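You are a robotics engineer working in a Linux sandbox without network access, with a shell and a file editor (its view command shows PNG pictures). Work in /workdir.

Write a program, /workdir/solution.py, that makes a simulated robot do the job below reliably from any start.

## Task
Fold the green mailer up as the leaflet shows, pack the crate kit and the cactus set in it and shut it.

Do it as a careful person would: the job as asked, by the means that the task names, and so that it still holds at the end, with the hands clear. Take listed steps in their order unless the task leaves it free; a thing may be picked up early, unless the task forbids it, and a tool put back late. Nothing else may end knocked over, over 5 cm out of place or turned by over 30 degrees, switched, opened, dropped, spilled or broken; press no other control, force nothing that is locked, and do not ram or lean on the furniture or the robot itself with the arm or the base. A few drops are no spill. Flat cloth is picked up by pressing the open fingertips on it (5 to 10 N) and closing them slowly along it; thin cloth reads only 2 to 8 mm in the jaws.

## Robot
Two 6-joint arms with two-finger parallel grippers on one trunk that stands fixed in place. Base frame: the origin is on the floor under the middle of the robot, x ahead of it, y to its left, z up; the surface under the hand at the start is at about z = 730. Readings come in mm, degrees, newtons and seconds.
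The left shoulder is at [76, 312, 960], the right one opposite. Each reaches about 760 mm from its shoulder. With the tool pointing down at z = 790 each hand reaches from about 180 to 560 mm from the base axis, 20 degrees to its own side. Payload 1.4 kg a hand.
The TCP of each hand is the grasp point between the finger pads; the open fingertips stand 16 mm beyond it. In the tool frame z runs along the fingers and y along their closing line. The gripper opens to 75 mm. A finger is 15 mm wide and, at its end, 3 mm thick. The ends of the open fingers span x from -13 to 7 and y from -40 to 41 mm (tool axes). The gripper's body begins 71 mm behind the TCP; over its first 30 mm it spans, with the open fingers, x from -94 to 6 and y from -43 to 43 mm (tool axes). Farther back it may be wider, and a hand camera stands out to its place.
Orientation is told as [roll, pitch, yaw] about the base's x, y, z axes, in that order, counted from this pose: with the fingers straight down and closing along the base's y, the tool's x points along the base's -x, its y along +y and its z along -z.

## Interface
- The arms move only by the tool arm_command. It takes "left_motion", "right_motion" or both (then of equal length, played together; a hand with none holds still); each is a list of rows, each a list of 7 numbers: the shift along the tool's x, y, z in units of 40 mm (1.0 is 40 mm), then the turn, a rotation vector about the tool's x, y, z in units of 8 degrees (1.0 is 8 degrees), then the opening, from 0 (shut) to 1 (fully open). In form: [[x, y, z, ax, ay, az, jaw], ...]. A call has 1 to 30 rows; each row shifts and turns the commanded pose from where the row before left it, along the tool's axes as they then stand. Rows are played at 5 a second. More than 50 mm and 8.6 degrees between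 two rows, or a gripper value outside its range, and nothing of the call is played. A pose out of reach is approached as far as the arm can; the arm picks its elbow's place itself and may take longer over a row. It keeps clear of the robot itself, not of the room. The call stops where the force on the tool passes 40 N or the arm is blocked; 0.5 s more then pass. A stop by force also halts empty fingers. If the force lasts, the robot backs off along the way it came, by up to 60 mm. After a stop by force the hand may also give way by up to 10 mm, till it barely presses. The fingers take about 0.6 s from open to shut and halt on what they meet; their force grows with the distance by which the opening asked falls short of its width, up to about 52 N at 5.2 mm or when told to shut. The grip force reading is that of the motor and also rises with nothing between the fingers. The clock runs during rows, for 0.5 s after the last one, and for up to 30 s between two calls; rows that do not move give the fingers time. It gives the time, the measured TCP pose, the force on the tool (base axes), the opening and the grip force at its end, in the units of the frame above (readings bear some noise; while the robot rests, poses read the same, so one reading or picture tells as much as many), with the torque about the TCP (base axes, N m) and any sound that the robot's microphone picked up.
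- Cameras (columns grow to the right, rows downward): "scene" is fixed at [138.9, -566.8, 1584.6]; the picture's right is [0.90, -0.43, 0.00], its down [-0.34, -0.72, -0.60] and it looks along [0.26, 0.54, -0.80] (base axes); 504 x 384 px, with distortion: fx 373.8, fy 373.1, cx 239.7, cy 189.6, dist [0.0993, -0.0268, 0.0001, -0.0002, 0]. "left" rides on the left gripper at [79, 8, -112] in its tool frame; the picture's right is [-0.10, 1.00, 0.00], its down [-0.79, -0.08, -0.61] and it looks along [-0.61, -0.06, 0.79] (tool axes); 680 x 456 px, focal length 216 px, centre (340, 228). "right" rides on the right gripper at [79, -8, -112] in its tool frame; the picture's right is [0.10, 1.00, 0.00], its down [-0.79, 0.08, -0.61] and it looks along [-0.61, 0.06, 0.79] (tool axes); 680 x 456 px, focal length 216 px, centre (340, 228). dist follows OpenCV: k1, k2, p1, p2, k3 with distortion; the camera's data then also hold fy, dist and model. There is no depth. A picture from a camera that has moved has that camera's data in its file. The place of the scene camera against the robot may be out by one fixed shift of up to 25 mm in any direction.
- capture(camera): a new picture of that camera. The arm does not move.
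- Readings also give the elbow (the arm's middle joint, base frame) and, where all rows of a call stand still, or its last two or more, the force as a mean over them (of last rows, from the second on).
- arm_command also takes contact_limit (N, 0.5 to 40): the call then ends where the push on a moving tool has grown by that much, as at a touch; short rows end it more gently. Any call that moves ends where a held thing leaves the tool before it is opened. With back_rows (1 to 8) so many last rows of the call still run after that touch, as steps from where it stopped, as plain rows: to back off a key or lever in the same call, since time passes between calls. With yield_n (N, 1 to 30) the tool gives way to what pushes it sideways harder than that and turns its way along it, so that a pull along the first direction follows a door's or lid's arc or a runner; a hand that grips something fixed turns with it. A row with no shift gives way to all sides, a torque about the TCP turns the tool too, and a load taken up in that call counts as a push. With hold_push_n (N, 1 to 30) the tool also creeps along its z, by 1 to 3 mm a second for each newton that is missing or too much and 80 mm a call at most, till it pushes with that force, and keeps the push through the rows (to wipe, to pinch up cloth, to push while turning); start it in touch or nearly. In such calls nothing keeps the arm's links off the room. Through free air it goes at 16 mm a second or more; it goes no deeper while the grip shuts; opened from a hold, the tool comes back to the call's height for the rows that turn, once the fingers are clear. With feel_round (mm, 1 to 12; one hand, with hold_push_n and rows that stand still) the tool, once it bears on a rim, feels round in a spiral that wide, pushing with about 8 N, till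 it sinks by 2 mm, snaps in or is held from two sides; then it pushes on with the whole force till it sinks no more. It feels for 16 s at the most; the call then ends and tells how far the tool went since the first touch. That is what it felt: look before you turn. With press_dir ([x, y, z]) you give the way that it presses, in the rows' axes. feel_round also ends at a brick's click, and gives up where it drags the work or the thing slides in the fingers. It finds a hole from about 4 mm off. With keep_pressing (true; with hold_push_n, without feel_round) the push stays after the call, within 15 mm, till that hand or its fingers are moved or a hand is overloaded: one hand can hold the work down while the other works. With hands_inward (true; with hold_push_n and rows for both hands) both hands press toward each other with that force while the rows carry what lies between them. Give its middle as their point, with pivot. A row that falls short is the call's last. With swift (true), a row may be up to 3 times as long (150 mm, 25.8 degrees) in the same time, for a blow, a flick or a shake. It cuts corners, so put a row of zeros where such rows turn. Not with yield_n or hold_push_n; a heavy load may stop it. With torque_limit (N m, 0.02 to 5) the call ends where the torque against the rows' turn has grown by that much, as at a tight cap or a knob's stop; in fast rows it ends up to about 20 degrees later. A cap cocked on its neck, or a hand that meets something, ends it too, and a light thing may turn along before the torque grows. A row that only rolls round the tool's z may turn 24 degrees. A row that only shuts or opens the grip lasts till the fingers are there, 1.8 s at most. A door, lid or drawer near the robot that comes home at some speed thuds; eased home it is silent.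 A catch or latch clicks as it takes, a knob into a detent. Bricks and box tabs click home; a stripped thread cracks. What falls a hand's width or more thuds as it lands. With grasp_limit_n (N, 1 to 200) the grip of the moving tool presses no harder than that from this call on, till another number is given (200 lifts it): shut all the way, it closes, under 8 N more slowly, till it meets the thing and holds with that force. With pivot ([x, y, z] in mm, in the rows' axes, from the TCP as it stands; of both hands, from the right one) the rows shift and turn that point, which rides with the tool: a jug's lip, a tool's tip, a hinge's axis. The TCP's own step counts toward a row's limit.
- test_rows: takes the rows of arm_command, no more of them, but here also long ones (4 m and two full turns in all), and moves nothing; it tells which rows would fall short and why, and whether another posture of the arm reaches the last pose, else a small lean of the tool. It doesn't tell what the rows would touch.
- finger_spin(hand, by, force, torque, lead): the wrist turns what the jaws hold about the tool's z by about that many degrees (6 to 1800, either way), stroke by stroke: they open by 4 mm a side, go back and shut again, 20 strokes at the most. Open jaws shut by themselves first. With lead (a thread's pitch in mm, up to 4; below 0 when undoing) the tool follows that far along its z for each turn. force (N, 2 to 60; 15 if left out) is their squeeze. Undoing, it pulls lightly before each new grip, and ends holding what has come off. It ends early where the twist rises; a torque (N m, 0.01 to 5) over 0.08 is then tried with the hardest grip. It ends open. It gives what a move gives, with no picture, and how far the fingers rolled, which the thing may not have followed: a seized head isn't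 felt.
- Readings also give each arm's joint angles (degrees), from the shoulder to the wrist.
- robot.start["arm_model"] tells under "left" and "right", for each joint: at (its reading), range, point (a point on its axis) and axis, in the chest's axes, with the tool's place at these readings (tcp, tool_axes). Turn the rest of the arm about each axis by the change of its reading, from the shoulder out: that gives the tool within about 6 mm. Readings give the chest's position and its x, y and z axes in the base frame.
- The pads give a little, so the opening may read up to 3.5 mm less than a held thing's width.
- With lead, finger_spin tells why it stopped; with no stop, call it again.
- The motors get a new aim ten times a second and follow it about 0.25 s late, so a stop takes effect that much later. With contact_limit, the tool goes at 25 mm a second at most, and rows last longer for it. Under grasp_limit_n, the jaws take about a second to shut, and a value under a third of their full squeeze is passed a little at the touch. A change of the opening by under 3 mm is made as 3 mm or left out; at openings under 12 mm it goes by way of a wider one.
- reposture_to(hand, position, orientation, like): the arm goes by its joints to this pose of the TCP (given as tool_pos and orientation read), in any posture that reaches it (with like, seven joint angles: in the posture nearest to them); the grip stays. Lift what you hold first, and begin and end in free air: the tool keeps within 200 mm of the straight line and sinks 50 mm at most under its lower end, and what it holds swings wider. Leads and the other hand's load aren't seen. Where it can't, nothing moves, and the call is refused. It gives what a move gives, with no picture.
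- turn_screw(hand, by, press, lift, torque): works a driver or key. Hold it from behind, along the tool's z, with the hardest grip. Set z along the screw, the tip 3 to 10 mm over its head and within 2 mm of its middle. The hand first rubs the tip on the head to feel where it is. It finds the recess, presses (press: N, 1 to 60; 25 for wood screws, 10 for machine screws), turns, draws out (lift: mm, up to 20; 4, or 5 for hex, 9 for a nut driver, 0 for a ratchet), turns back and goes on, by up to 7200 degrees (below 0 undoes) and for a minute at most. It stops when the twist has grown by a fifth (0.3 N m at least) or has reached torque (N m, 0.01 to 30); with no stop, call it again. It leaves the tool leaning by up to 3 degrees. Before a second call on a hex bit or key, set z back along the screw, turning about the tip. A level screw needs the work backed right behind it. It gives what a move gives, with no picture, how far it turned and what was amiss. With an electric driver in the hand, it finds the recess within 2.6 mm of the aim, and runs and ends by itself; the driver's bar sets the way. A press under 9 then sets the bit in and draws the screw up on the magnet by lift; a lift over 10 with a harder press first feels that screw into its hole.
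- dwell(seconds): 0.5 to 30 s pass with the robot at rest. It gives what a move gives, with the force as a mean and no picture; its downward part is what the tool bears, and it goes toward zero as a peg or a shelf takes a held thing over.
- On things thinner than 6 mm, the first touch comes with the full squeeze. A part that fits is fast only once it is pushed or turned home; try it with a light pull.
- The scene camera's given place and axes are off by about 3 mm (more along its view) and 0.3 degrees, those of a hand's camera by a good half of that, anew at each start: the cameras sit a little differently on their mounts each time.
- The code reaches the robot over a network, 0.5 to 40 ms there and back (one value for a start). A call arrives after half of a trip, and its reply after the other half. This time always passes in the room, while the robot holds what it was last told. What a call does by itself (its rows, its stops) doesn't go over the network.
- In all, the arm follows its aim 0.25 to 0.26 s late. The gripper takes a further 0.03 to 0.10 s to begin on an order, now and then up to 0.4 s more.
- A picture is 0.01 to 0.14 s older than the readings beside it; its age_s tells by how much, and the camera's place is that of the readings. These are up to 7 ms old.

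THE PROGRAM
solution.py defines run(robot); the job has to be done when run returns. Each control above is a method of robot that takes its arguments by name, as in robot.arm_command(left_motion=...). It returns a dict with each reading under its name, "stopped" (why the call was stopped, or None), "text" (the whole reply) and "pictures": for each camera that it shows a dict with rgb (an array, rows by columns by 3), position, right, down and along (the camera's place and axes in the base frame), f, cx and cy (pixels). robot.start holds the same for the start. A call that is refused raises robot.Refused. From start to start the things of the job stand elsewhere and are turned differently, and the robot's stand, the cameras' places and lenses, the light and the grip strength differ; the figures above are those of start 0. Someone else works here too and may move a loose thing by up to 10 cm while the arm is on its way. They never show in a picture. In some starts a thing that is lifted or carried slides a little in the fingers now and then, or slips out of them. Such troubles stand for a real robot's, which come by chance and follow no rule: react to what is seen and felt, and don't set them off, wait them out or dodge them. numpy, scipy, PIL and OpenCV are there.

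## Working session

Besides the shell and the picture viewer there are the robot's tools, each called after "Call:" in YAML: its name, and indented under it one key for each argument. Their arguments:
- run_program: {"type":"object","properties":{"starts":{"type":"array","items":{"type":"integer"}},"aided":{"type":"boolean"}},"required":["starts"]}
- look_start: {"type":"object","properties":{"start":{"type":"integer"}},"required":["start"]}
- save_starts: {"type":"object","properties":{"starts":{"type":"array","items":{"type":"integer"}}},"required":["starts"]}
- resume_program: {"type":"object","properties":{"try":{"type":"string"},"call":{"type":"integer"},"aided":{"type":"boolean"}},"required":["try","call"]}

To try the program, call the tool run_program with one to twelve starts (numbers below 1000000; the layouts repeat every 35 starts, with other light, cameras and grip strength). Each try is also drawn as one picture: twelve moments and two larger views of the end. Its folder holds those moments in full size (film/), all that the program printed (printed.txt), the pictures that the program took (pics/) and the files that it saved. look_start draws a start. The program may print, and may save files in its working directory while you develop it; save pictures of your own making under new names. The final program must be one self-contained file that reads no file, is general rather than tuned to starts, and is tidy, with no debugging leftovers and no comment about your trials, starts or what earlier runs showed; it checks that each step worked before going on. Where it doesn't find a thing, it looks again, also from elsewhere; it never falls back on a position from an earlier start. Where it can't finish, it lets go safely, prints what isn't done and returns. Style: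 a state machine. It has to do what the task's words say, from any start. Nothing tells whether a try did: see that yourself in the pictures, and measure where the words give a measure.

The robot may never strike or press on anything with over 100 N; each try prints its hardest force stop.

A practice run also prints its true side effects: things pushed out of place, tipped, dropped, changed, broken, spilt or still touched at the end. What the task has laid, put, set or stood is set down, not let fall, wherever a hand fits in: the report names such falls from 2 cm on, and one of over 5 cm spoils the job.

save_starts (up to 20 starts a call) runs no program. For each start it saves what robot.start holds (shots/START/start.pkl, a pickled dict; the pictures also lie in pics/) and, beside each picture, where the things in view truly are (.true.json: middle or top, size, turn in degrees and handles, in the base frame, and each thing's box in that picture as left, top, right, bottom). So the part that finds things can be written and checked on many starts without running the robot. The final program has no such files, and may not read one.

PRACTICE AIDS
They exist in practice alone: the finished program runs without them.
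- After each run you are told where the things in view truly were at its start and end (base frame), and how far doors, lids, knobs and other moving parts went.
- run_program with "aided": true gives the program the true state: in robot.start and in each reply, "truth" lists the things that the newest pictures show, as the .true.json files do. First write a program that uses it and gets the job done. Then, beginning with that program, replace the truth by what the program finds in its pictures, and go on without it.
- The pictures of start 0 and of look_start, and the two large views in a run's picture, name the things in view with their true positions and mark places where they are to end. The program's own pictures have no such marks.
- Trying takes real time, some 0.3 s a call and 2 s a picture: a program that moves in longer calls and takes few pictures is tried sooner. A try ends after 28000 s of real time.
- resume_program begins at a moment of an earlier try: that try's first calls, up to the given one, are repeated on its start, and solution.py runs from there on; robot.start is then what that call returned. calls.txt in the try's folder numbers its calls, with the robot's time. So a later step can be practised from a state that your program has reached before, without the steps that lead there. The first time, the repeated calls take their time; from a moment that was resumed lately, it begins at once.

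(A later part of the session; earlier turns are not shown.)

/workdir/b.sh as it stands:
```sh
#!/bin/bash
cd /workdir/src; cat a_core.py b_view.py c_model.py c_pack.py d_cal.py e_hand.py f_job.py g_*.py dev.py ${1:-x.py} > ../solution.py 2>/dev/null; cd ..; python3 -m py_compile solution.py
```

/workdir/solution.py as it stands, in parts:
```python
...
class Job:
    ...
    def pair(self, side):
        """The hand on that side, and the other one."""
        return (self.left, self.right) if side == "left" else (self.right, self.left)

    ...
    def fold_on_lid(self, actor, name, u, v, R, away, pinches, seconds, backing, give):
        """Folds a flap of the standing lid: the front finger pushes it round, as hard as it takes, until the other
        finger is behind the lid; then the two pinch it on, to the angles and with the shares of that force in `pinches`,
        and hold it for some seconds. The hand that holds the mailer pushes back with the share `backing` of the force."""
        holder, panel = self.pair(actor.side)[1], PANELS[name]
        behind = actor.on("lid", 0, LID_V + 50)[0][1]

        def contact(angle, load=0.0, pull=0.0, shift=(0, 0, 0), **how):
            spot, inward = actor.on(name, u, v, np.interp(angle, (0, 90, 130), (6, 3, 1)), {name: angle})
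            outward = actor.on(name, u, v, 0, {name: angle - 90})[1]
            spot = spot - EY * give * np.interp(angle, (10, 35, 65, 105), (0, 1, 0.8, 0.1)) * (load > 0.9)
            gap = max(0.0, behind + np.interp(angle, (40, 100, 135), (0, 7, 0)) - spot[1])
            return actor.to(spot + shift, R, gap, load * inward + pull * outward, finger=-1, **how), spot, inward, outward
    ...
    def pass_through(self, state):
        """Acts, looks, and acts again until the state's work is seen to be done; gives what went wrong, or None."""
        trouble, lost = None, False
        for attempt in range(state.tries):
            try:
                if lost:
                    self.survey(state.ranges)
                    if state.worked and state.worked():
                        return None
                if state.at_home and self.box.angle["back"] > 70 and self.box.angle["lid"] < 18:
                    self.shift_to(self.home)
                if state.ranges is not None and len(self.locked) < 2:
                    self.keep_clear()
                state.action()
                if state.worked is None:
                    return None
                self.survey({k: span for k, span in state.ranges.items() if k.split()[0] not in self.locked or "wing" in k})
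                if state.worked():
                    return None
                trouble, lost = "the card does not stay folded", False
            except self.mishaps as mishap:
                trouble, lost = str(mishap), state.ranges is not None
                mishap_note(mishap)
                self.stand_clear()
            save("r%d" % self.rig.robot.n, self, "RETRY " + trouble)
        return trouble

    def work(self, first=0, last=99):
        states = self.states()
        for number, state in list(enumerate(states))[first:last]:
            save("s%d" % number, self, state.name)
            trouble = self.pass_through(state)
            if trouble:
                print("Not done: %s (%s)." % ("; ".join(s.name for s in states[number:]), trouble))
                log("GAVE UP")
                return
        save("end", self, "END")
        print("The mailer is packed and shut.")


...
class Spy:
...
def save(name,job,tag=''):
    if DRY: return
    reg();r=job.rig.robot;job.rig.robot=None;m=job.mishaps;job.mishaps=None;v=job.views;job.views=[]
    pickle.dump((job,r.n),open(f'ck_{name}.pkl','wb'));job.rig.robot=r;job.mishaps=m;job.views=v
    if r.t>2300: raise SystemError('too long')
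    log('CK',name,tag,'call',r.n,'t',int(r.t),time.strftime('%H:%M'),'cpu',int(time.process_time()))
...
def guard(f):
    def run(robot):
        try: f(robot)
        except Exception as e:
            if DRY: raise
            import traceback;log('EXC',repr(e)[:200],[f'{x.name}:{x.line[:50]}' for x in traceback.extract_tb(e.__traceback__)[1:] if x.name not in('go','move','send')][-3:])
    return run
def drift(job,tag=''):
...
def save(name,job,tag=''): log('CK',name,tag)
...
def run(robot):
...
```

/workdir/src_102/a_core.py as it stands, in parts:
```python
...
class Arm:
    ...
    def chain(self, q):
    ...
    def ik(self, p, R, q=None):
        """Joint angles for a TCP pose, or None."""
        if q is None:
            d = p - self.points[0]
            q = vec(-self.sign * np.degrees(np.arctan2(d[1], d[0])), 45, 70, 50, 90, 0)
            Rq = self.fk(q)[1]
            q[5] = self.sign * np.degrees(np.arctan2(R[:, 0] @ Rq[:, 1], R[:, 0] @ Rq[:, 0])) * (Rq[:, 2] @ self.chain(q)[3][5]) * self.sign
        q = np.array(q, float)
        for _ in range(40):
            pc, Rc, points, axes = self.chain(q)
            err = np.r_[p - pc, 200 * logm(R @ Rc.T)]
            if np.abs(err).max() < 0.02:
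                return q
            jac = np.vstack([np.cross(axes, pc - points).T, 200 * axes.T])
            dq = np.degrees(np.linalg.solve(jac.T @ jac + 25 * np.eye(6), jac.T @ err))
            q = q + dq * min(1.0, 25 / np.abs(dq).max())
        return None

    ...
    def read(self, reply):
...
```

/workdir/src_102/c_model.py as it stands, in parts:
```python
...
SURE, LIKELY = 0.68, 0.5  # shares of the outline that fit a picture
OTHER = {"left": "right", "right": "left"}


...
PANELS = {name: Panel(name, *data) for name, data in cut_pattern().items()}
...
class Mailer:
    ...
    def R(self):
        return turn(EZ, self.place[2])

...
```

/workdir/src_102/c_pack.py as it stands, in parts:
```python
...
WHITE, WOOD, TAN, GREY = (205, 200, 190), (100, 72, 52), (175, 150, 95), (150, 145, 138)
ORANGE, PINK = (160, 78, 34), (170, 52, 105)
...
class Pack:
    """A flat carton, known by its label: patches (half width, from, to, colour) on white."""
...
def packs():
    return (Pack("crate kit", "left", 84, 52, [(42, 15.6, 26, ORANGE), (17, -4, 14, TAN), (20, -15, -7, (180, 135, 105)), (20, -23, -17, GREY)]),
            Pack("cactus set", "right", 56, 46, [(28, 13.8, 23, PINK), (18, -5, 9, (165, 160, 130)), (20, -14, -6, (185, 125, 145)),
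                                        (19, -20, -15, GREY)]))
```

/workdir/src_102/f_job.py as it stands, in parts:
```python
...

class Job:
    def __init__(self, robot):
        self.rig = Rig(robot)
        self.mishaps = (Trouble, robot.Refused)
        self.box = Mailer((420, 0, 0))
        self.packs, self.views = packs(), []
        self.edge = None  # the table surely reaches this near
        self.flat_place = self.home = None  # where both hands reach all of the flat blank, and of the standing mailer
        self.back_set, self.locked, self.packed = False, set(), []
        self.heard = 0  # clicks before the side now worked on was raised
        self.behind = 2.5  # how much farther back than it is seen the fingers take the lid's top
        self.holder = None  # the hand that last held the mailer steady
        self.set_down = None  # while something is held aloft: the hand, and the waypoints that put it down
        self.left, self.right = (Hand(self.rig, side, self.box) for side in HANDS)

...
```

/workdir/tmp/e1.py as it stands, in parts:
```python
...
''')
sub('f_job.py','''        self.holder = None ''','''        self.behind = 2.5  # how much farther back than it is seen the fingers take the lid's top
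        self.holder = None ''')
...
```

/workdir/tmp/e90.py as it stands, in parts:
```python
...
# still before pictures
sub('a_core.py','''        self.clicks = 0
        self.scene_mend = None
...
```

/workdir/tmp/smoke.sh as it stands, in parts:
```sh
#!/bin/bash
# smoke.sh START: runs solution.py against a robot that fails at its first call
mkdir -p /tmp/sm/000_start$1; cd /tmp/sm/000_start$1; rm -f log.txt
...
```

```bash
cd /workdir && cat src/g_1.py src/g_2.py; sed -n 25,200p src/g_4.py
```

```text
    def stroke(self, paths, costs, gap, press):
        """Slides the fingertips along the path on the table that suits best; gives the hand and the path's number."""
        choices = []
        for number, (path, cost) in enumerate(zip(paths, costs)):
            x, y, _ = np.transpose(path)
            cost += max(0.0, self.edge + 15 - x.min()) + 0.05 * max(0.0, np.abs(y).max() - 200) + 0.02 * abs(x[0] - 330)
            for hand in (self.left, self.right):
                for yaw in range(-90, 91, 45):
                    for pitch in (-30, -20, -10, 0, 10):
                        R = from_rpy(0, pitch, yaw)
                        room = min(15, *(hand.arm.reach(p, R) for p in (path[0] + 40 * EZ, path[0], path[-1] + 40 * EZ)))
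                        ease = room - 50 * (room < 4) - 0.1 * abs(pitch) - 0.03 * abs(yaw) + 0.01 * hand.arm.sign * y[0]
                        ease -= 25 * (R[:, 2] @ unit(path[-1] - path[0]) > 0.2)  # fingers that point ahead jam
                        choices.append((ease - cost, len(choices), hand, R, number))
        _, _, hand, R, number = max(choices)
        path = [p + EZ * heel(R) for p in paths[number]]
        self.pair(hand.side)[1].park()
        push = np.r_[unit(path[-1] - path[0])[:2] * 0.35 * press, -press]
        hand.go(*hand.rise(40), Way(path[0] + 40 * EZ, R, jaw=gap / OPEN, joints=True), Way(path[0], speed=10),
                Way(push=(0, 0, -press), rows=3), *[Way(p, push=push, speed=8) for p in path[1:]], Way(rows=1))
        note("stroke", hand.side, number, to_rpy(R), path[0], path[-1], hand.arm.pose()[0])
        here = np.r_[hand.arm.pose()[0][:2], path[-1][2]]
        hand.go(Way(here, push=(0, 0, -0.7 * press), rows=2), Way(push=NO_PUSH, rows=2), Way(here + 30 * EZ, speed=15))
        return hand, number

    def drag(self, shift):
        """Drags the blank under two fingertips, which slip a little."""
        shift = np.r_[shift, 0] * min(1.1, 90 / np.linalg.norm(shift))
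        on_table = (self.edge + 20 - min(0, shift[0]), -999, 0)
        first = self.card_near(np.maximum(self.box.at(0, 10, 0) - shift / 4, on_table)) + CARD * EZ
        hand, _ = self.stroke([[first, first + shift]], [0.0], 70, 12)
        self.box.place = self.box.place + shift * 0.75
        return hand

    def swing(self, spin, middle, doubts):
        """Turns the blank by pushing one of its edges, best one that takes its middle toward the place wanted."""
        box, paths, ends, s = self.box, [], [], np.sign(spin)
        for u, v, *way in PUSHES:
            spot, way = vec(s * u, v, 0), vec(s * way[0], way[1], 0)
            centre = box.at(*(WEIGHT + GYRATION ** 2 / np.cross(spot - WEIGHT, way)[2] * np.cross(EZ, way)))
            paths.append([centre + turn(EZ, t) @ (box.at(*spot) - centre) for t in np.linspace(-3 * s, spin + 2.5 * s, 5)])
            ends.append(Mailer(np.r_[(centre + turn(EZ, spin) @ (box.at(0, 0, 0) - centre))[:2], box.place[2] + spin]))
        hand, number = self.stroke(paths, doubts + [0.15 * np.linalg.norm(end.at(*MIDDLE) - middle) for end in ends], 0, 4)
        box.place = ends[number].place
        return hand, number

    def overlook(self, hand):
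        """Finds the flat blank from above."""
        x, y, _ = self.box.at(*MIDDLE)
        tip = vec(np.clip(x - 70, 340, 420), np.clip(y, -60, 60) + 60 * hand.arm.sign, TABLE_Z + 110)
        hand.go(Way(tip, hand.arm.reaching(tip, -10), joints=True), free=True)
        self.views = [self.rig.look(hand.side)]
        self.box.search(self.views, 48, 16)
        share = self.box.fit(self.views)
        note("moved", share, views=self.views, job=self)
        if share < SURE:
            raise Trouble("the blank is not where it was slid to")

    def bring(self, goal, slack=1):
        """Slides the flat blank to a place, turning it about its middle; wide turns are made midway between the packs."""
        between = np.clip(np.mean([pack.place[1] for pack in self.packs]), -110, 110)
        doubts = np.zeros(len(PUSHES))
        for _ in range(30):
            spin = wrap(goal[2] - self.box.place[2])
            middle = Mailer(goal).at(*MIDDLE) + EY * between * (abs(spin) > 45)
            shift = (middle - self.box.at(*MIDDLE))[:2]
            if np.linalg.norm(shift) > (40 if abs(spin) > 3 * slack else 12 * slack):
                self.overlook(self.drag(shift))
            elif abs(spin) > 3 * slack:
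                hand, number = self.swing(np.clip(spin, -24, 24), middle, doubts)
                self.overlook(hand)
                doubts[number] += 8 * (abs(wrap(goal[2] - spin - self.box.place[2])) < 0.3 * min(abs(spin), 24))
            else:
                return
        raise Trouble("the blank does not slide into place")

    def fold_front(self):
        if self.box.angle["front"] < 20:
            self.bring(self.flat_place, 2 if self.box.place[0] > 345 else 1)
        if self.box.angle["front"] < 11:
            self.peel_front()
        self.flip_front()

    def peel_front(self):
        actor, R = self.right, lean(0, 25, 90)
        self.left.park()
        actor.go(*actor.travel(vec(60, -80, 50), R, OPEN, 60), free=True)
        self.observe(["right"])
        ahead = np.interp(self.box.place[0], (335, 368), (6, 2))  # keeps the arm's aim off the robot's stand
        actor.peel((58, -HALF_V), (0, -1), FRONT_V - HALF_V, R, 48, 23, ahead)
        self.box.angle["front"] = 14
        self.observe(["right"], {"front": (0, 40)})
        if self.box.angle["front"] < 9:
            raise Trouble("the front wall does not lift")

    def flip_front(self):
        actor, holder, box = self.right, self.left, self.box
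        R = lean(8, 28, 90)
        holder.press(60, 24, lean(3), OPEN, 24, 75)

        def contact(angle):
            out, over = vec(0, -cos(angle), sin(angle)), vec(0, sin(angle), cos(angle))
            hinge = vec(60, -HALF_V, CARD / 2)
            if angle < 80:
                spot = hinge + 57.5 * out - 15 * EZ + vec(0, 2, 0)
                spot[2] = max(spot[2], heel(R) + 0.5)
            else:
                spot = hinge + 43 * out - 1.5 * over - EZ * heel(R) * cos(angle)
            return spot, 3.6 * over - out * np.interp(angle, (30, 60), (5, 0))

        first = box.angle["front"]
        spot, push = contact(first)
        actor.go(*actor.travel(spot + vec(0, -7, 0), R, OPEN, 45 + 0.5 * first, -1), actor.to(spot, finger=-1, speed=4),
                 actor.to(push=vec(0, 5, 0), finger=-1, rows=2))
        rep("at edge", actor, holder, finger=-1)
        angles = [t for t in (25, 35, 45, 55, 65, 80, 95, 110, 125, 136, 146) if t > first]
        actor.go(*[actor.to(spot, R, push=push, finger=-1, speed=8) for spot, push in map(contact, angles)])
        aim = angles[-1]
        for _ in range(5):  # as far as the ears let it go without bending back
            _, v, w = actor.where(-1)
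            aim += np.clip(2 * (138.5 - np.degrees(np.arctan2(w - CARD / 2, -v - HALF_V))), -4, min(8, 166 - aim))
            actor.go(actor.to(contact(aim)[0], finger=-1, rows=3))
        note("aim", aim)
        self.rig.wait(13)
        rep("held", actor, holder, finger=-1)
        box.angle["front"] = 85
        actor.go(*[actor.to(contact(t)[0], push=NO_PUSH, finger=-1, speed=12) for t in (140, 120, 100, 80)],
                 actor.to(vec(60, -75, 60), finger=-1))
        holder.park()
        actor.park()

    @staticmethod
    def check_grip(hand, name, least=0.8, most=6.0):
        if not least < hand.arm.gap < most:
            raise Trouble("the fingers missed the " + name)

    def wall_grip(self, hand, u, tip=0.0, shift=(0, 0, 0), grip=DEEP, **how):
        """A waypoint for fingers on both faces of the front wall, which leans out by `tip` more than at rest."""
        slant, (height, roll) = 90 - self.box.angle["front"] + tip, grip
        return hand.to(vec(u, -HALF_V - height * sin(slant), CARD / 2 + height * cos(slant)) + shift,
                       turn(EX, slant) @ lean(0, roll, 90), **how)

    def take_wall(self, hand, u, grip=DEEP):
        """Comes down the front wall's slant and grips it."""
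        slant = 90 - self.box.angle["front"]
        over = vec(u + 15, -HALF_V - 72 * sin(slant), CARD / 2 + 72 * cos(slant))
        hand.go(*hand.travel(over, turn(EX, slant) @ lean(0, grip[1], 90), 40, 80), self.wall_grip(hand, u, grip=grip, speed=10), free=True)
        self.rig.settle(hand.side, within=1.5)
        hand.go(hand.to(gap=0, rows=4), grasp_limit_n=200)
        rep("took", hand)
        self.check_grip(hand, "front wall")

    def hold_wall(self, hand, u, grip=DEEP):
        """Grips the front wall, stands it upright and presses the mailer on the table."""
        self.take_wall(hand, u, grip)
        self.holder, self.box.angle["front"] = hand, 86
        hand.go(self.wall_grip(hand, u, grip=grip, push=(0, 0, -6), speed=5, rows=3))

    def fold_back(self):
        self.raise_back()
        self.set_back()

    def raise_back(self):
        actor, holder, box = self.right, self.left, self.box

        def fork(rise, angle, u=62, shift=(0, 0, 0), **how):
            out, share = vec(0, cos(angle), sin(angle)), angle / 90
            hinge = vec(u, -HALF_V, CARD / 2) + 2 * HALF_V * vec(0, cos(rise), sin(rise))
            return actor.to(hinge + 115 * out + shift, tool_frame(-vec(1, -0.2 + 0.22 * share, 0.12 + 0.22 * share), -out), **how)

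        up, R, first = vec(0, -15, 70), lean(30), box.angle["back"] + box.angle["lid"] / 2
        place = np.maximum(self.flat_place, (380, 0, -90))
        actor.park()
        if first < 28:
            self.take_wall(holder, 25)
            self.set_down = holder, [self.wall_grip(holder, 25, speed=10)]
            lift = [self.wall_grip(holder, 25, 0, (0, 0, 15), speed=8)]
            if place[0] > box.place[0] + 20:  # the higher it hangs, the less far back its end reaches
                lift.append(self.wall_grip(holder, 25, 15, (0, -5, 88), speed=10))
            box.place = place
            holder.go(*lift, self.wall_grip(holder, 25, 29, up, speed=10))
            actor.go(*actor.rise(110), fork(0, first, 175, up + vec(0, -20, 14), gap=OPEN, joints=True), fork(0, first, shift=up, speed=15))
            actor.go(actor.to(gap=0, rows=4), grasp_limit_n=200)
            self.check_grip(actor, "lid", most=14)
            self.rig.move(left=[self.wall_grip(holder, 25, 17, rows=8)], right=[fork(16, 16 + first, rows=8)])
            self.set_down = actor, [fork(0, 22, speed=10)]
            rep("handed", actor, holder)
            holder.go(holder.to(gap=36, rows=3), self.wall_grip(holder, 40, 17, (0, -10, 45), speed=12),
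                      self.wall_grip(holder, 40, 8, (0, -8, 85), speed=12), holder.to(vec(20, 0, 105), R, speed=15),
                      holder.to(vec(20, 8, 50), gap=OPEN, speed=12))
            rep("released", actor, holder)
            holder.go(holder.to(vec(20, -3, 24), speed=12))
            self.rig.move(left=[holder.to(vec(20, -3, CARD + heel(R)), rows=6), holder.to(push=bear(R, 18), rows=3)],
                          right=[fork(0, 31, push=(0, -0.8, 1.4), rows=6), actor.to(rows=3)])
            self.set_down = None
        else:
            self.shift_to(place)
            holder.press(20, -3, R, OPEN, 18, 85)
            actor.go(*actor.rise(110), fork(0, first, 175, (0, 0, 14), gap=OPEN, joints=True), fork(0, first, speed=15))
        actor.go(*[fork(0, t, shift=5 * vec(0, -sin(t), cos(t)), gap=20, push=1.8 * vec(0, -sin(t), cos(t)), speed=10)
                   for t in (45, 60, 75, 88) if t > min(first, 80)])
        actor.go(actor.to(gap=0, rows=4))
        rep("up", actor, holder)
        self.check_grip(actor, "lid", most=14)
        far = np.linalg.norm(actor.where()[1:] - (HALF_V, CARD / 2))
        box.angle["back"] = 75
        self.rig.move(left=[holder.to(push=NO_PUSH, rows=3), holder.to(vec(30, -25, 85), speed=12), holder.to(vec(90, -40, 200), speed=25)],
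                      right=[actor.to(push=NO_PUSH, rows=3)])
        actor.go(actor.to(actor.where() + vec(0, -5, 25), push=NO_PUSH, speed=10))
        out = -actor.axes()[:, 0]
        spot = (actor.where() + (140 - far) * unit(out * (0, 1, 1))) * (0, 1, 1) + 15 * EX
        self.take_lid(holder, spot, np.degrees(np.arctan2(out[2], out[1])))
        actor.go(actor.to(gap=45, push=NO_PUSH, rows=3), actor.back(90))
        actor.park()

    def take_lid(self, hand, spot, angle):
        """Grips the standing lid from above, over the tuck flap."""
        R = turn(EX, angle - 90) @ lean(0, 34, 90)
        hand.go(*hand.travel(spot - 90 * R[:, 2], R, OPEN, 200), hand.to(spot, speed=15), free=True)
        hand.go(hand.to(gap=0, rows=4))
        rep("lid", hand)
        self.check_grip(hand, "lid")

    def set_back(self):
        """Tips the gripped lid over the base, which bears on the table, and presses the back wall down till its crease has set."""
        hand, helper, box = self.left, self.right, self.box

        def tipped(rise, wall, load, **how):
            lid = wall + 7 * load
            spot = vec(15, -HALF_V, CARD / 2) + sum(r * vec(0, cos(t), sin(t)) for r, t in ((97, rise), (58, wall), (82, lid)))
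            return hand.to(spot, turn(EX, lid - 90) @ lean(0, 34, 90), push=(0, 0, -2.5 * load), **how)

        box.place = self.home.copy()
        self.set_down, self.holder = (hand, [tipped(1, 86, 0, speed=10)]), hand
        hand.go(tipped(45, 98, 0, speed=10), tipped(60, 120, 0, speed=10))
        for rise, wall in ((40, 124), (20, 128), (0, 132), (0, 143)):
            hand.go(tipped(rise, wall, 1, speed=8))
        rep("first", hand)
        spot, inward = helper.on("back", 45, HALF_V + 50, 4, {"back": 143})
        helper.go(*helper.travel(spot - 25 * inward, lean(0, 28, 90), 0, 120), helper.to(spot, speed=5),
                  helper.to(push=8 * unit(inward - EZ), rows=5))
        rep("deep %s" % spot.round(), hand, helper)
        self.rig.wait(22)
        rep("held", hand, helper)
        helper.go(helper.to(push=NO_PUSH, rows=4), helper.to(spot - 30 * inward, speed=10))
        helper.park()
        box.angle["back"], self.back_set = 85, True
        hand.go(tipped(0, 120, 0.6, speed=10), tipped(1, 100, 0.3, speed=10), tipped(1, 86, 0, speed=10))
        self.set_down = None
        hand.go(hand.to(gap=50, rows=3), hand.back(85))
        hand.park()

    def raise_side(self, side):
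        """Lifts the mailer by its lid to get the fingers under the side panel, and bends that up."""
        actor, holder = self.pair(side)
        under, self.heard = partial(self.under_side, actor), self.rig.clicks
        self.hold_lid(holder, 85)
        self.hover(actor, {"back": (60, 95)})
        actor.go(under(0, 150, (0, 0, 50), speed=20), free=True)
        self.set_down = holder, [self.lid_grip(holder, 85, speed=8)]
        holder.go(self.lid_grip(holder, 86, 54, 3, push=NO_PUSH, speed=8))
        self.rig.settle(holder.side, within=2)
        actor.go(under(0, 145, (0, 0, 20), speed=12), under(0, 108, (0, 0, 18), speed=10), under(0, 108, (0, 0, 46), speed=8))
        slid = self.slid(actor, 54)
        note("slid", slid)
        if slid > 14:
            self.set_down = holder, [self.lid_grip(holder, 85, slid, speed=8)]
            actor.go(under(0, 165, (0, 0, 50), speed=12))
            raise Trouble("the mailer slid in the fingers")
        self.rig.move(**{side: [under(30, rows=8)], holder.side: [self.lid_grip(holder, 84, 8, rows=8)]})
        self.rig.settle(holder.side, within=2)
        self.set_down = None
        holder.go(self.lid_grip(holder, 84, push=(0, 0, -4), rows=4))
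        actor.go(*[under(t, speed=12) for t in (45, 60, 78)], actor.to(rows=10))
        rep("raised", actor, holder)
        actor.go(*[under(t, speed=15) for t in (60, 45, 30)], under(28, 160, speed=15))
        self.box.angle[side + " outer"] = 40
        actor.park()
        holder.go(self.lid_grip(holder, 89, speed=4), holder.to(rows=5))
        self.leave_lid(holder)

    def curled(self, side):
        """Whether the last pictures show the side panel rolled before and sprung open, rather than straight."""
        shapes = [Mailer(self.box.place, {**self.box.angle, side + " top": top, side + " inner": inner}) for top, inner in ((2, 2), (44, 68))]
        straight, rolled = (shape.scan(self.views, side + " outer", 10, 92) for shape in shapes)
        self.box.angle = shapes[int(rolled > straight)].angle
        return rolled > straight

    def roll_side(self, side):
        """Rolls the raised side panel over the ears and pinches it till its tab is in the slot."""
        actor, holder = self.pair(side)
        outer, top, inner = (side + part for part in (" outer", " top", " inner"))
        under, again = partial(self.under_side, actor), self.curled(side)
        first = dict(self.box.angle)

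        def over(angle, **how):
            roll = np.interp(angle, (0, 60, 90, 120, 150), (40, 27, 25, 19, 10))
            spot, inward = actor.on(inner, INNER_U + 42, -3, np.interp(angle, (60, 130), (4, 0)),
                                    {outer: 90, top: min(angle, 90), inner: max(0, angle - 90)})
            outside = 84 if again else np.interp(angle, (0, 45, 90, 130), (80, 94, 93, 87))
            push = inward * np.interp(angle, (90, 140), (1.5, 0)) - EX * again * np.interp(angle, (110, 146), (2.5, 0))
            return actor.to(spot, lean(33, roll), max(0.0, (outside - spot[0]) / cos(roll)), push, finger=-1, **how)

        if first["back"] < 77:
            self.hold_lid(holder, 89)
            self.leave_lid(holder)
        self.hold_wall(holder, 38, SIDELONG)
        if not again:
            low = max(first[outer] - 15, 10)
            actor.go(*actor.rise(110), under(low, 160, (25, 0, 20), joints=True), under(low, 150, speed=15), under(low, speed=10),
                     *[under(t, speed=12) for t in (30, 45, 60, 75, 88) if t > min(first[outer], 80)])
            self.box.angle.update({outer: 80, top: 5, inner: 5})
            angles = (15, 40, 65, 90, 110, 130, 146)
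        else:
            actor.go(*actor.rise(110), actor.to(vec(190, -3, 70), lean(28, 45), OPEN, finger=1, joints=True),
                     *[actor.to(vec(u, -3, w), finger=1, speed=12) for u, w in ((165, 40), (135, 26), (96, 38))], over(90, speed=6))
            self.box.angle[outer] = 86
            angles = (110, 130, 146)
        rep("up", actor, holder)
        self.observe([side], {outer: (75 if again else 0, 95), "back": (65, 95)}, 6)
        if self.box.angle[outer] < 60:
            raise Trouble("the %s wall did not rise" % side)
        actor.go(*[over(t, speed=8) for t in angles])
        self.box.angle.update({outer: 52, top: 44, inner: 68})
        rep("over", actor, holder, finger=-1)
        if not self.lock_tab(actor):
            raise Trouble("the %s tab is not in its slot" % side)
        self.box.angle.update({name: 89.5 for name in (outer, side + " front ear", side + " back ear")})
        self.box.angle.update({top: 84, inner: 96, "front": 88, "back": 88})
        self.locked.add(side)
        actor.park()
        self.let_go(holder)

    def lock_tab(self, hand):
        """Pinches the doubled wall, its tab riding over the base, rocks the hand to hook the tab into its slot, and
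        presses the wall's top; tells whether the tab has clicked home."""
        def pinch(w, roll, gap, **how):
            return hand.to(vec(75, -3, w), lean(33, roll), gap, finger=-1, shut=True, **how)

        hand.go(hand.to(vec(53, -3, 18), lean(33, -7), 37, NO_PUSH, finger=-1, speed=4))
        hand.go(pinch(20, -7, 15, rows=8), pinch(20, 0, 10, rows=4), grasp_limit_n=25)
        rep("shut", hand, finger=-1)
        hooked = hand.arm.gap < 13
        for press in (14, 20) * hooked:
            if self.rig.clicks > self.heard:
                break
            hand.go(hand.to(push=(0, 0, -press), rows=3), pinch(18, -16, 20, rows=8), pinch(18, 0, 10, rows=6))
            rep("rocked", hand, finger=-1)
        hand.go(hand.to(push=NO_PUSH, rows=2), hand.to(gap=30, rows=3), hand.to(vec(80, -25, 85), lean(33, 10), 36, speed=12), free=True)
        rep("left", hand)
        R = lean(10, 4, 90)
        for u in (78, 73, 83) * hooked:
            if self.rig.clicks > self.heard:
                break
            hand.go(hand.to(vec(u, -4, 85), R, 0, speed=15), hand.to(vec(u, -2, 70), speed=8), free=True)
            self.rig.settle(hand.side)
            hand.go(hand.to(vec(u, -2, 61), speed=4), hand.to(push=bear(R, 22), rows=6), hand.to(rows=2))
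            rep("pressed", hand)
            hand.go(hand.to(push=NO_PUSH, rows=4), hand.to(vec(u, -4, 85), speed=10))
        return self.rig.clicks > self.heard
```

```bash
cd /workdir && cat src/g_5.py src/c_pack.py
```

```text
    def spot(self, pack, hand, centre, span, level=TABLE_Z):
        """Tells whether the hand's camera shows the pack near a place."""
        view = self.rig.look(hand.side)
        found = pack.find(view, centre, span, level)
        note("pack", pack.name[:4], np.round(pack.scores[:2], 2).tolist(), pack.place, self.rig.robot.truth.get(pack.name, {}).get("centre"), self.rig.robot.truth.get(pack.name, {}).get("yaw"), views=[view], job=None)
        return found

    def seek(self, pack):
        """Searches the table from both sides for a pack; gives the hand on its side, or None."""
        for hand in self.pair(pack.side):
            s = hand.arm.sign
            for x, y, pitch, jaw, centre in SEARCHES:
                hand.go(*hand.rise(120), Way(vec(x, y * s, 900), from_rpy(0, pitch, 0), jaw=jaw, joints=True), free=True)
                if self.spot(pack, hand, vec(*centre) * (1, s), 240):
                    pack.side = "left" if pack.place[1] > self.box.place[1] else "right"
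                    if pack.side != hand.side:
                        hand.park()
                    return self.pair(pack.side)[0]
            hand.park()
        return None

    @staticmethod
    def pack_grip(hand, yaw):
        """Tool axes that lean to the hand's own side and close across a pack turned by `yaw`."""
        return turn(EZ, yaw) @ (hand.flip[:, None] * lean(0, PACK_ROLL, 90) * vec(1, hand.flip[0], 1))

    def grip_for(self, pack, hand, chosen=None):
        """The tool axes with which the hand best takes the pack by two sides, or None; a grip once chosen is preferred."""
        def room(R):
            u, v, w = self.box.local(pack.at(z=7) + BODY @ R.T).T
            from_walls = np.max([np.abs(u) - HALF_U, np.abs(v) - HALF_V, w - 60], 0)
            from_lid = np.maximum(np.abs(u) - WING_U - 50, np.abs(v - HALF_V) - 14)
            apart = np.minimum(from_walls, from_lid).min() if self.locked else 99
            reach = min(hand.arm.reach(pack.at(z=z), R) for z in (5, 90))
            same = chosen is not None and R[:, 0] @ chosen[:, 0] > 0.85
            return min(reach - 7, apart - 10) > -4 * same, same, min(apart, 25), reach

        for askew in ((0,), (-9, 9)):
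            best = max((self.pack_grip(hand, pack.place[2] + yaw + off)
                        for yaw in range(0, 360, 180 if pack.half[0] > 30 else 90) for off in askew), key=room)
            if room(best)[0]:
                return best
        return None

    def pull_near(self, pack, hand):
        """Has a close look at a far pack and drags it nearer under the fingertips; tells whether it was there."""
        arm, expected, press = hand.arm, pack.at(z=TALL), 7.0
        eye = expected + 55 * unit((arm.points[0] - expected) * (1, 1, 0)) + 80 * EZ
        R = arm.reaching(eye, -20)
        if R is None:
            raise Trouble("the %s lies out of reach" % pack.name)
        hand.go(*hand.rise(90), Way(eye, R, jaw=1, joints=True), free=True)
        if not self.spot(pack, hand, expected, 110):
            return False
        top = pack.at(z=TALL)
        if np.linalg.norm(top - expected) > 35:
            return True
        way = vec(495, arm.sign * np.clip(abs(top[1]), NEAREST_Y, 260), top[2]) - top
        # the fingertips slip on the pack, so they set out from beyond its middle
        spots = [top - beyond * unit(way) for beyond in (12, 4, -4)]
        first, R = next(((p, R) for p in spots for R in [arm.reaching(p, -10)] if R is not None), (None, None))
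        if R is None:
            raise Trouble("the %s lies out of reach" % pack.name)
        first, way = first + heel(R) * EZ, way * min(1.1, 75 / np.linalg.norm(way))
        hand.go(Way(first + 20 * EZ, R, jaw=0.3, speed=15), free=True)
        self.rig.settle(hand.side, within=1.5)
        hand.go(Way(first, speed=6), Way(push=(0, 0, -press), rows=3))
        rep("on top", hand)
        on_top = arm.pose()[0][2] > first[2] - 11
        if on_top:
            hand.go(Way(first + way, push=(*(0.2 * press * unit(way)[:2]), -press), speed=8), Way(rows=2))
        rep("pulled", hand)
        here = np.r_[arm.pose()[0][:2], first[2]]
        hand.go(Way(here, push=NO_PUSH, rows=3), Way(here + 70 * EZ, speed=15), free=True)
        pack.place[:2] += 0.87 * (here - first)[:2]
        return on_top

    def give_way(self, pack, hand):
        """Keeps the standing mailer so far to the side of a pack that the hand has room."""
        s = hand.arm.sign
        most = min(0.0, max(s * pack.place[1], NEAREST_Y) - ELBOW_ROOM)
        self.shift_to(self.home + EY * s * np.clip(s * self.box.place[1], NEAREST_Y - ELBOW_ROOM, most))

    def take(self, pack, hand):
        """Picks up a pack that has been seen on the table; gives the hand that holds it."""
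        seen, R = True, None
        for _ in range(14):
            hand = hand if seen else self.seek(pack)
            if hand is None:
                raise Trouble("the %s is not in sight" % pack.name)
            if len(self.locked) == 2:
                self.give_way(pack, hand)
            R, expected = self.grip_for(pack, hand, R), pack.at()
            if R is None:
                seen = self.pull_near(pack, hand)
                continue
            hand.go(*hand.rise(90), Way(pack.at(z=90), R, jaw=1, joints=True), Way(pack.at(z=55), speed=15), free=True)
            seen = self.spot(pack, hand, expected, 75)
            held = self.grip_for(pack, hand, R)
            if not seen or held is None or np.linalg.norm(pack.at() - expected) > 25 or held[:, 0] @ R[:, 0] < 0.85:
                continue
            width = 2 * pack.half[int(abs(held[:, 1] @ (pack.at(1) - pack.at())) < 0.7)]
            hand.go(Way(pack.at(z=28), held, speed=8), free=True)
            self.rig.settle(hand.side, within=1.5)
            hand.go(Way(pack.at(z=7), speed=6), Way(jaw=0, rows=7), grasp_limit_n=18)
            rep("gripped", hand)
            if abs(hand.arm.gap - width) < 5:
                self.set_down = hand, [Way(pack.at(z=45), held, joints=True), Way(pack.at(z=7), speed=8)]
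                hand.go(Way(pack.at(z=45), speed=10), free=True, carrying=True)
                return hand
            hand.go(Way(jaw=1, rows=3), *hand.rise(90))
            seen = False
        raise Trouble("the %s cannot be picked up" % pack.name)

    def in_way(self, pack):
        return pack.place[0] < 500 and abs(pack.place[1]) < 290

    def set_aside(self, pack):
        """Finds a pack and, if it lies where the mailer is worked on, sets it farther back."""
        hand = self.seek(pack)
        if hand is None:
            raise Trouble("the %s is not in sight" % pack.name)
        y = pack.place[1]
        others = [other.at() for other in self.packs if other is not pack and other.place is not None]
        spots = [vec(ahead, hand.arm.sign * aside, TABLE_Z) for ahead in (525, 545) for aside in np.linspace(max(abs(y) - 10, 175), 170, 4)]
        spots = [p for p in spots if not self.box.covers(p, 58) and all(np.linalg.norm(p - other) > 110 for other in others)]
        if self.in_way(pack) and spots:
            hand = self.take(pack, hand)
            hand.go(Way(spots[0] + 45 * EZ, self.pack_grip(hand, 30 * hand.arm.sign - 90), speed=15), free=True, carrying=True)
            self.rig.settle(hand.side, within=1.5)
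            hand.go(Way(spots[0] + 6 * EZ, speed=6), Way(rows=2), Way(jaw=1, rows=4), Way(spots[0] + 70 * EZ, speed=12))
            self.set_down, pack.place[:2] = None, spots[0][:2]
        hand.park()

    def clear_way(self):
        for pack in self.packs:
            self.set_aside(pack)

    def keep_clear(self):
        """Sets aside a pack that the last pictures show to have come in the way."""
        for pack, view in [(pack, view) for pack in self.packs for view in self.views if view.arm]:
            if pack.find(view, (400, 200 * view.arm.sign), 110) and self.in_way(pack) and pack.place[0] < 485:
                note("in the way", pack.name, pack.place)
                pack.side = view.arm.side
                self.set_aside(pack)

    def put_in(self, pack, hand, level):
        """Sets the pack that the hand holds down in the middle of the box."""
        R, width, aside = lean(11, PACK_ROLL, 90), hand.arm.gap, np.clip(hand.where()[0], 215, 250)
        hand.go(hand.to(vec(aside, -15, 55), R, joints=True), free=True, carrying=True)
        self.set_down = hand, [hand.to(vec(aside, -15, 85), speed=15), hand.to(vec(aside, -15, 12), speed=8)]
        hand.go(hand.to(vec(170, -25, 90), speed=20), free=True, carrying=True)
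        if self.observe([*HANDS, "scene"], {"lid": (-15, 25)}) < LIKELY:
            raise Trouble("the mailer is not in sight")
        if abs(hand.arm.gap - width) > 5:
            raise Trouble("the %s slipped from the fingers" % pack.name)
        hand.go(hand.to(vec(0, -5, 85), speed=15), free=True, carrying=True)
        self.set_down = None
        self.rig.settle(hand.side, within=1.5)
        rep("over", hand)
        hand.go(hand.to(vec(0, 0, level + 30), speed=8), hand.to(vec(0, 1, level + 15), speed=5), hand.to(rows=2))
        rep("down", hand)
        hand.go(hand.to(gap=width + 6, rows=4), hand.to(vec(12, -2, 70), speed=10))

    def stow(self, pack):
        """Puts a pack in the box, if it lies on the table, and makes sure that it is in there."""
        hand, level = self.seek(pack), CARD + TALL * len(self.packed)
        if hand:
            hand = self.take(pack, hand)
            self.put_in(pack, hand, level)
        viewer, R = hand or self.pair(pack.side)[0], lean(11, PACK_ROLL, 90)
        viewer.go(*viewer.travel(vec(30, -12, 100), R, OPEN, 70 if hand else 120), free=True)
        found = self.spot(pack, viewer, self.box.at(0, 0, 0), 45, TABLE_Z + level)
        viewer.park()
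        if not found and (not hand or self.seek(pack)):
            raise Trouble("the %s is not in the mailer" % pack.name)
        self.packed.append(pack)


# ---------------------------------------------------------------- the two things to pack
TALL = 17.0
WHITE, WOOD, TAN, GREY = (205, 200, 190), (100, 72, 52), (175, 150, 95), (150, 145, 138)
ORANGE, PINK = (160, 78, 34), (170, 52, 105)


def tones(rgb):
    """Lightness and two colour balances, which shade and exposure only shift."""
    r, g, b = np.moveaxis(np.log(np.asarray(rgb, np.float32) + 12), -1, 0)
    return np.stack([g, 1.5 * (r - g), 2.0 * (b - g)], -1)


class Pack:
    """A flat carton, known by its label: patches (half width, from, to, colour) on white."""

    def __init__(self, name, side, length, width, patches):
        self.name, self.side, self.half, self.patches = name, side, vec(length, width) / 2, patches
        self.place, self.level = None, TABLE_Z

    def at(self, x=0.0, y=0.0, z=0.0):
        return vec(*self.place[:2], self.level + z) + turn(EZ, self.place[2]) @ vec(x, y, 0)

    def label(self, xy, slant, level):
        """The tones seen at points of the top's plane along rays of this slant, and which points count."""
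        top, *sides = ((np.abs(xy + k * TALL * slant) < self.half).all(-1) for k in (0, 0.3, 0.6, 0.95))
        side = np.any(sides, axis=0)
        rgb = np.where(top[..., None], WHITE, np.where(side[..., None], 0.6 * vec(*self.patches[0][3]), WOOD))
        for half, low, high, colour in self.patches:
            rgb[(np.abs(xy[..., 0]) < half) & (xy[..., 1] > low) & (xy[..., 1] < high)] = colour
        near = (np.abs(xy) < self.half + 7).all(-1)
        return tones(rgb), near if level == TABLE_Z else near & (top | side)

    def likeness(self, view, image, place, level):
        """How well the label, laid at this place, agrees with a picture's tones."""
        xy = np.mgrid[-49:49.1:1.5, -33:33.1:1.5].reshape(2, -1).T
        middle, R = vec(*place[:2], level + TALL), turn(EZ, place[2])
        ray = (middle - view.p) @ R
        drawn, near = self.label(xy, ray[:2] / -ray[2], level)
        uv = view.project(middle + np.pad(xy[near], ((0, 0), (0, 1))) @ R.T)
        weight = sample(view.free, uv)[:, None] + 1e-6
        a, b = (x - (x * weight).sum(0) / weight.sum() for x in (drawn[near], np.stack([sample(c, uv) for c in image], -1)))
        return (a * b * weight).sum() / np.sqrt((a * a * weight).sum() * (b * b * weight).sum() + 1e-9) * min(1.0, weight.mean() / 0.6)

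    def pallor(self, view, lightness, place):
        """The share of the label's surroundings that is as light as the label; on the table there is none."""
        xy = np.mgrid[-70:70.1:3, -54:54.1:3].reshape(2, -1).T
        beyond = (np.abs(xy) - self.half).max(1)
        seen = sample(lightness, view.project(vec(*place[:2], TABLE_Z + TALL) + np.pad(xy, ((0, 0), (0, 1))) @ turn(EZ, place[2]).T))
        return (seen[(beyond > 6) & (beyond < 22)] > np.percentile(seen[beyond < -2], 85) - 0.3).mean()

    def candidates(self, view, image, centre, span, level):
        """The places within `span` of the centre that look most like the label."""
        ks = np.arange(-span - 57, span + 58, 3.0)
        grid = np.stack(np.meshgrid(centre[0] + ks, centre[1] + ks, [level + TALL], indexing="ij"), -1)[:, :, 0]
        uv = view.project(grid)
        flat = np.stack([cv2.GaussianBlur(sample(c, uv), (0, 0), 0.7) for c in image], -1)
        best, yaws = np.zeros(flat.shape[:2]), np.zeros(flat.shape[:2])
        for yaw in range(0, 360, 10):
            drawn, near = self.label(np.moveaxis(np.mgrid[-57:58:3, -57:58:3], 0, -1) @ turn(EZ, yaw)[:2, :2], np.zeros(2), level)
            near = near.astype(np.float32)
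            drawn = (drawn - drawn[near > 0].mean(0)) * near[..., None]
            spread = cv2.filter2D((flat ** 2).sum(-1), -1, near) - (cv2.filter2D(flat, -1, near) ** 2).sum(-1) / near.sum()
            score = sum(cv2.filter2D(flat[..., c], -1, drawn[..., c]) for c in range(3))
            score /= np.sqrt((drawn ** 2).sum() * (np.maximum(spread, 0) + 0.03 * near.sum()))
            yaws[score > best] = yaw
            best = np.maximum(best, score)
        best *= (sample(view.free, uv) > 0.5) * np.pad(np.ones((len(ks) - 38,) * 2), 19)
        peaks = np.argwhere((best == cv2.dilate(best, np.ones((11, 11)))) & (best > 0.3))
        return [vec(*grid[i, j, :2], yaws[i, j]) for i, j in sorted(peaks, key=lambda p: -best[tuple(p)])[:4]]

    def lay_at(self, place):
        """Whether it was last seen about at this place."""
        return self.place is not None and np.hypot(*(place - self.place)[:2]) < 20 and abs(wrap(place[2] - self.place[2])) < 15

    def find(self, view, centre, span, level=TABLE_Z):
        """Looks for the label near a place; keeps and tells whether it is found."""
        image = [cv2.GaussianBlur(np.ascontiguousarray(c), (0, 0), 0.6) for c in np.moveaxis(tones(view.rgb), -1, 0)]

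        def refine(first):
            return minimize(lambda place: -self.likeness(view, image, place, level), first, method="Nelder-Mead",
                            options={"initial_simplex": first + 4 * np.eye(4, 3, -1), "xatol": 0.2, "fatol": 0.002})

        fits = [refine(first) for first in self.candidates(view, image, centre, span, level)]
        # a coloured side face can pass for the label's strip, so each fit is also tried half a turn round
        fits += [refine(fit.x + turn(EZ, fit.x[2]) @ vec(0, -9, 180)) for fit in fits if -fit.fun > 0.5]
        scores = [-fit.fun - 0.5 * (level == TABLE_Z and self.pallor(view, image[0], fit.x)) + 0.13 * self.lay_at(fit.x) for fit in fits]
        self.scores = sorted(scores)[::-1]
        if not fits or max(scores) < (0.7 if level == TABLE_Z else 0.62):
            return False
        self.place, self.level = fits[np.argmax(scores)].x, level
        return True


PACK_ROLL = 20.0  # the hand's lean as it holds a pack
NEAREST_Y, ELBOW_ROOM = 160.0, 230.0  # a pack is picked up at least so far to the side of the robot, and of the mailer


def packs():
    return (Pack("crate kit", "left", 84, 52, [(42, 15.6, 26, ORANGE), (17, -4, 14, TAN), (20, -15, -7, (180, 135, 105)), (20, -23, -17, GREY)]),
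            Pack("cactus set", "right", 56, 46, [(28, 13.8, 23, PINK), (18, -5, 9, (165, 160, 130)), (20, -14, -6, (185, 125, 145)),
                                        (19, -20, -15, GREY)]))
```

```bash
cd /workdir && cat > tmp/e2.py <<'E'
from ed import *
sub('c_model.py','OTHER = {"left": "right", "right": "left"}\n','')
sub('g_7.py','''            save("r%d" % self.rig.robot.n, self, "RETRY " + trouble)
''','''            save("r%d" % self.rig.robot.n, self, "RETRY " + trouble)
            print("At %.0f s, trying to %s: %s." % (self.rig.reply["t"], state.name, trouble))
''')
sub('g_7.py','for attempt in range(state.tries):','for _ in range(state.tries):')
sub('g_7.py','''    def work(self, first=0, last=99):
''','''    def work(self, first=0, last=99):
        """Runs the state machine: a state is left for the next one only once its work is done."""
''')
sub('f_job.py','''        self.mishaps = (Trouble, robot.Refused)
''','''        self.mishaps = (Trouble, robot.Refused, ValueError)  # the last from a fit that has nothing to go on
''')
sub('f_job.py','''class Job:
''','''class Job:
    """The steps of the job, and what is known of the mailer and the packs."""

''')
sub('a_core.py','''            q[5] = self.sign * np.degrees(np.arctan2(R[:, 0] @ Rq[:, 1], R[:, 0] @ Rq[:, 0])) * (Rq[:, 2] @ self.chain(q)[3][5]) * self.sign
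''','''            q[5] = np.degrees(np.arctan2(R[:, 0] @ Rq[:, 1], R[:, 0] @ Rq[:, 0])) * (Rq[:, 2] @ self.chain(q)[3][5])
''')
sub('c_pack.py','''            Pack("cactus set", "right", 56, 46, [(28, 13.8, 23, PINK), (18, -5, 9, (165, 160, 130)), (20, -14, -6, (185, 125, 145)),
                                        (19, -20, -15, GREY)]))''','''            Pack("cactus set", "right", 56, 46, cactus))''')
sub('c_pack.py','''    return (Pack("crate kit", "left", 84, 52, [(42, 15.6, 26, ORANGE), (17, -4, 14, TAN), (20, -15, -7, (180, 135, 105)), (20, -23, -17, GREY)]),
            ''','''    """The two packs, in the order of packing, each with the side on which it is looked for first."""
    crate = [(42, 15.6, 26, ORANGE), (17, -4, 14, TAN), (20, -15, -7, (180, 135, 105)), (20, -23, -17, GREY)]
    cactus = [(28, 13.8, 23, PINK), (18, -5, 9, (165, 160, 130)), (20, -14, -6, (185, 125, 145)), (19, -20, -15, GREY)]
    return Pack("crate kit", "left", 84, 52, crate), ''')
sub('c_pack.py','Pack("cactus set", "right", 56, 46, cactus))','Pack("cactus set", "right", 56, 46, cactus)')
E
PYTHONPATH=. python3 tmp/e2.py
cat > clean.py <<'E'
"""Builds the final solution.py from src/, without the development calls."""
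import ast,glob,re
parts=['a_core','b_view','c_model','c_pack','d_cal','e_hand','f_job']
text=''.join(open(f'src/{p}.py').read() for p in parts)+''.join(open(f).read() for f in sorted(glob.glob('src/g_*.py')))
drop=set()
for node in ast.walk(ast.parse(text)):
    if isinstance(node,ast.Expr) and isinstance(node.value,ast.Call) and getattr(node.value.func,'id','') in('rep','note','save','log','mishap_note'):
        drop.update(range(node.lineno-1,node.end_lineno))
text='\n'.join(l for k,l in enumerate(text.split('\n')) if k not in drop)
def sub(a,b):
    global text
    assert text.count(a)==1,a
    text=text.replace(a,b)
sub('        self.scores = sorted(scores)[::-1]\n','')
sub('def work(self, first=0, last=99):','def work(self):')
sub('in list(enumerate(states))[first:last]:','in enumerate(states):')
text=text.rstrip('\n')+'\n\n\ndef run(robot):\n    Job(robot).work()\n'
open('solution.py','w').write(text);compile(text,'solution.py','exec')
tree=ast.parse(text)
names=re.findall(r'\w+',text)
for node in ast.walk(tree):
    if isinstance(node,(ast.FunctionDef,ast.ClassDef)) and names.count(node.name)<2 and not node.name.startswith('__') and node.name!='run': print('unused',node.name)
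    if isinstance(node,ast.FunctionDef):
        loads={n.id for n in ast.walk(node) if isinstance(n,ast.Name) and isinstance(n.ctx,ast.Load)}
        for n in ast.walk(node):
            if isinstance(n,ast.Name) and isinstance(n.ctx,ast.Store) and n.id not in loads and n.id!='_': print('unused local',node.name,n.id)
        for a in node.args.args:
            if a.arg not in loads and a.arg!='self': print('unused arg',node.name,a.arg)
    if isinstance(node,ast.Attribute) and isinstance(node.ctx,ast.Store) and not any(isinstance(n,ast.Attribute) and n.attr==node.attr and isinstance(n.ctx,ast.Load) for n in ast.walk(tree)): print('unused attr',node.attr)
for node in tree.body:
    if isinstance(node,ast.Assign):
        for n in ast.walk(node.targets[0]):
            if isinstance(n,ast.Name) and names.count(n.id)<2: print('unused const',n.id)
import builtins,symtable
g={};exec(text,g)
def walk(t):
    for s in t.get_symbols():
        if s.is_global() and s.is_referenced() and s.get_name() not in g and not hasattr(builtins,s.get_name()): print('UNDEFINED',s.get_name())
    for c in t.get_children(): walk(c)
walk(symtable.symtable(text,'s','exec'))
print(len(text.split('\n')),'lines; longest',max(map(len,text.split('\n'))))
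E
python3 clean.py; tmp/smoke.sh 280; grep -n -i -E "truth|trial|debug|start [0-9]|open\(|pickle" solution.py | cut -c1-140; cat src/b_view.py src/d_cal.py | grep -E '"""|#' | cut -c1-160
```

```text
unused on_plane
unused local fold_on_lid panel
UNDEFINED name
UNDEFINED data
UNDEFINED panel
2087 lines; longest 149
757:            trial = Mailer(self.place, {**self.angle, **guess})
761:                trial.search(views, span, span / 4)
762:            share = trial.track(views, ranges, 10 if span else shift)
764:                best = share, trial
# ---------------------------------------------------------------- pictures
    """A picture with its camera; a hand's camera is placed by the arm's calibration."""
        """Shifts (mm) and turns (degrees) the camera by `nudge` from where it was placed."""
        """1 where the robot itself does not hide the scene."""
        """Pixels along each normal to where the green ends, and whether it does."""
        """From 0 to 1: how plainly card stands out against card at these pixels, by its shade or its cut edge."""
GREEN = 0.05  # the least green index of the card
# ---------------------------------------------------------------- calibration on the flat blank
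    """Moves the view's camera until the outline fits; gives the matched points in the box's axes."""
    """Fits both arms and the blank's place to the hands' pictures, their touches and where the scene camera has seen
    the blank, if it has; drops pictures that disagree and gives the place."""reached the first call
```

```bash
cd /workdir && grep -n "def on_plane" -B1 -A6 src/b_view.py; cat > tmp/e3.py <<'E'
from ed import *
import re
s=open('src/b_view.py').read()
s2=re.sub(r'    def on_plane\(.*?\n\n','',s,count=1,flags=re.S);open('src/b_view.py','w').write(s2)
sub('g_6.py','holder, panel = self.pair(actor.side)[1], PANELS[name]','holder = self.pair(actor.side)[1]')
s=open('src/c_model.py').read();open('src/c_model.py','w').write(re.sub(r'\btrial\b','model',s))
E
PYTHONPATH=. python3 tmp/e3.py; diff src_102/b_view.py src/b_view.py; diff src_102/c_model.py src/c_model.py; python3 clean.py; tmp/smoke.sh 280; tail -45 solution.py
```

```text
65-
66:    def on_plane(self, uv, z):
67-        rays = self.rays(uv)
68-        return self.p + rays * ((z - self.p[2]) / np.minimum(rays[..., 2:], -1e-3))
69-
70-    def edges(self, uv, normal, reach):
71-        """Pixels along each normal to where the green ends, and whether it does."""
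72-        s = np.arange(-reach - 3, reach + 3.01, 0.5)
66,69d65
<     def on_plane(self, uv, z):
<         rays = self.rays(uv)
<         return self.p + rays * ((z - self.p[2]) / np.minimum(rays[..., 2:], -1e-3))
< 
12d11
< OTHER = {"left": "right", "right": "left"}
250c249
<             trial = Mailer(self.place, {**self.angle, **guess})
---
>             model = Mailer(self.place, {**self.angle, **guess})
254,255c253,254
<                 trial.search(views, span, span / 4)
<             share = trial.track(views, ranges, 10 if span else shift)
---
>                 model.search(views, span, span / 4)
>             share = model.track(views, ranges, 10 if span else shift)
257c256
<                 best = share, trial
---
>                 best = share, model
UNDEFINED name
UNDEFINED data
UNDEFINED panel
2083 lines; longest 149
        for side in ("right", "left"):
            name = side + " wing"
            states.append(State("fold the " + name, partial(self.fold_wing, side), {name: (-15, 120), **lid}, folded(name, 84)))
        states.append(State("tip the lid", self.tip_lid, {"lid": (-5, 45), "tuck": (30, 95)}, folded("lid", 14)))
        return states + [State("shut the lid", self.shut_lid, {"lid": (0, 94), "tuck": (20, 98)}, folded("lid", 82))]

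    def pass_through(self, state):
        """Acts, looks, and acts again until the state's work is seen to be done; gives what went wrong, or None."""
        trouble, lost = None, False
        for _ in range(state.tries):
            try:
                if lost:
                    self.survey(state.ranges)
                    if state.worked and state.worked():
                        return None
                if state.at_home and self.box.angle["back"] > 70 and self.box.angle["lid"] < 18:
                    self.shift_to(self.home)
                if state.ranges is not None and len(self.locked) < 2:
                    self.keep_clear()
                state.action()
                if state.worked is None:
                    return None
                self.survey({k: span for k, span in state.ranges.items() if k.split()[0] not in self.locked or "wing" in k})
                if state.worked():
                    return None
                trouble, lost = "the card does not stay folded", False
            except self.mishaps as mishap:
                trouble, lost = str(mishap), state.ranges is not None
                self.stand_clear()
            print("At %.0f s, trying to %s: %s." % (self.rig.reply["t"], state.name, trouble))
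        return trouble

    def work(self):
        """Runs the state machine: a state is left for the next one only once its work is done."""
        states = self.states()
        for number, state in enumerate(states):
            trouble = self.pass_through(state)
            if trouble:
                print("Not done: %s (%s)." % ("; ".join(s.name for s in states[number:]), trouble))
                return
        print("The mailer is packed and shut.")


def run(robot):
    Job(robot).work()
reached the first call
```

```bash
cd /workdir && cp solution.py clean_103.py && cp -r src src_103
```

```text
(no output)
```

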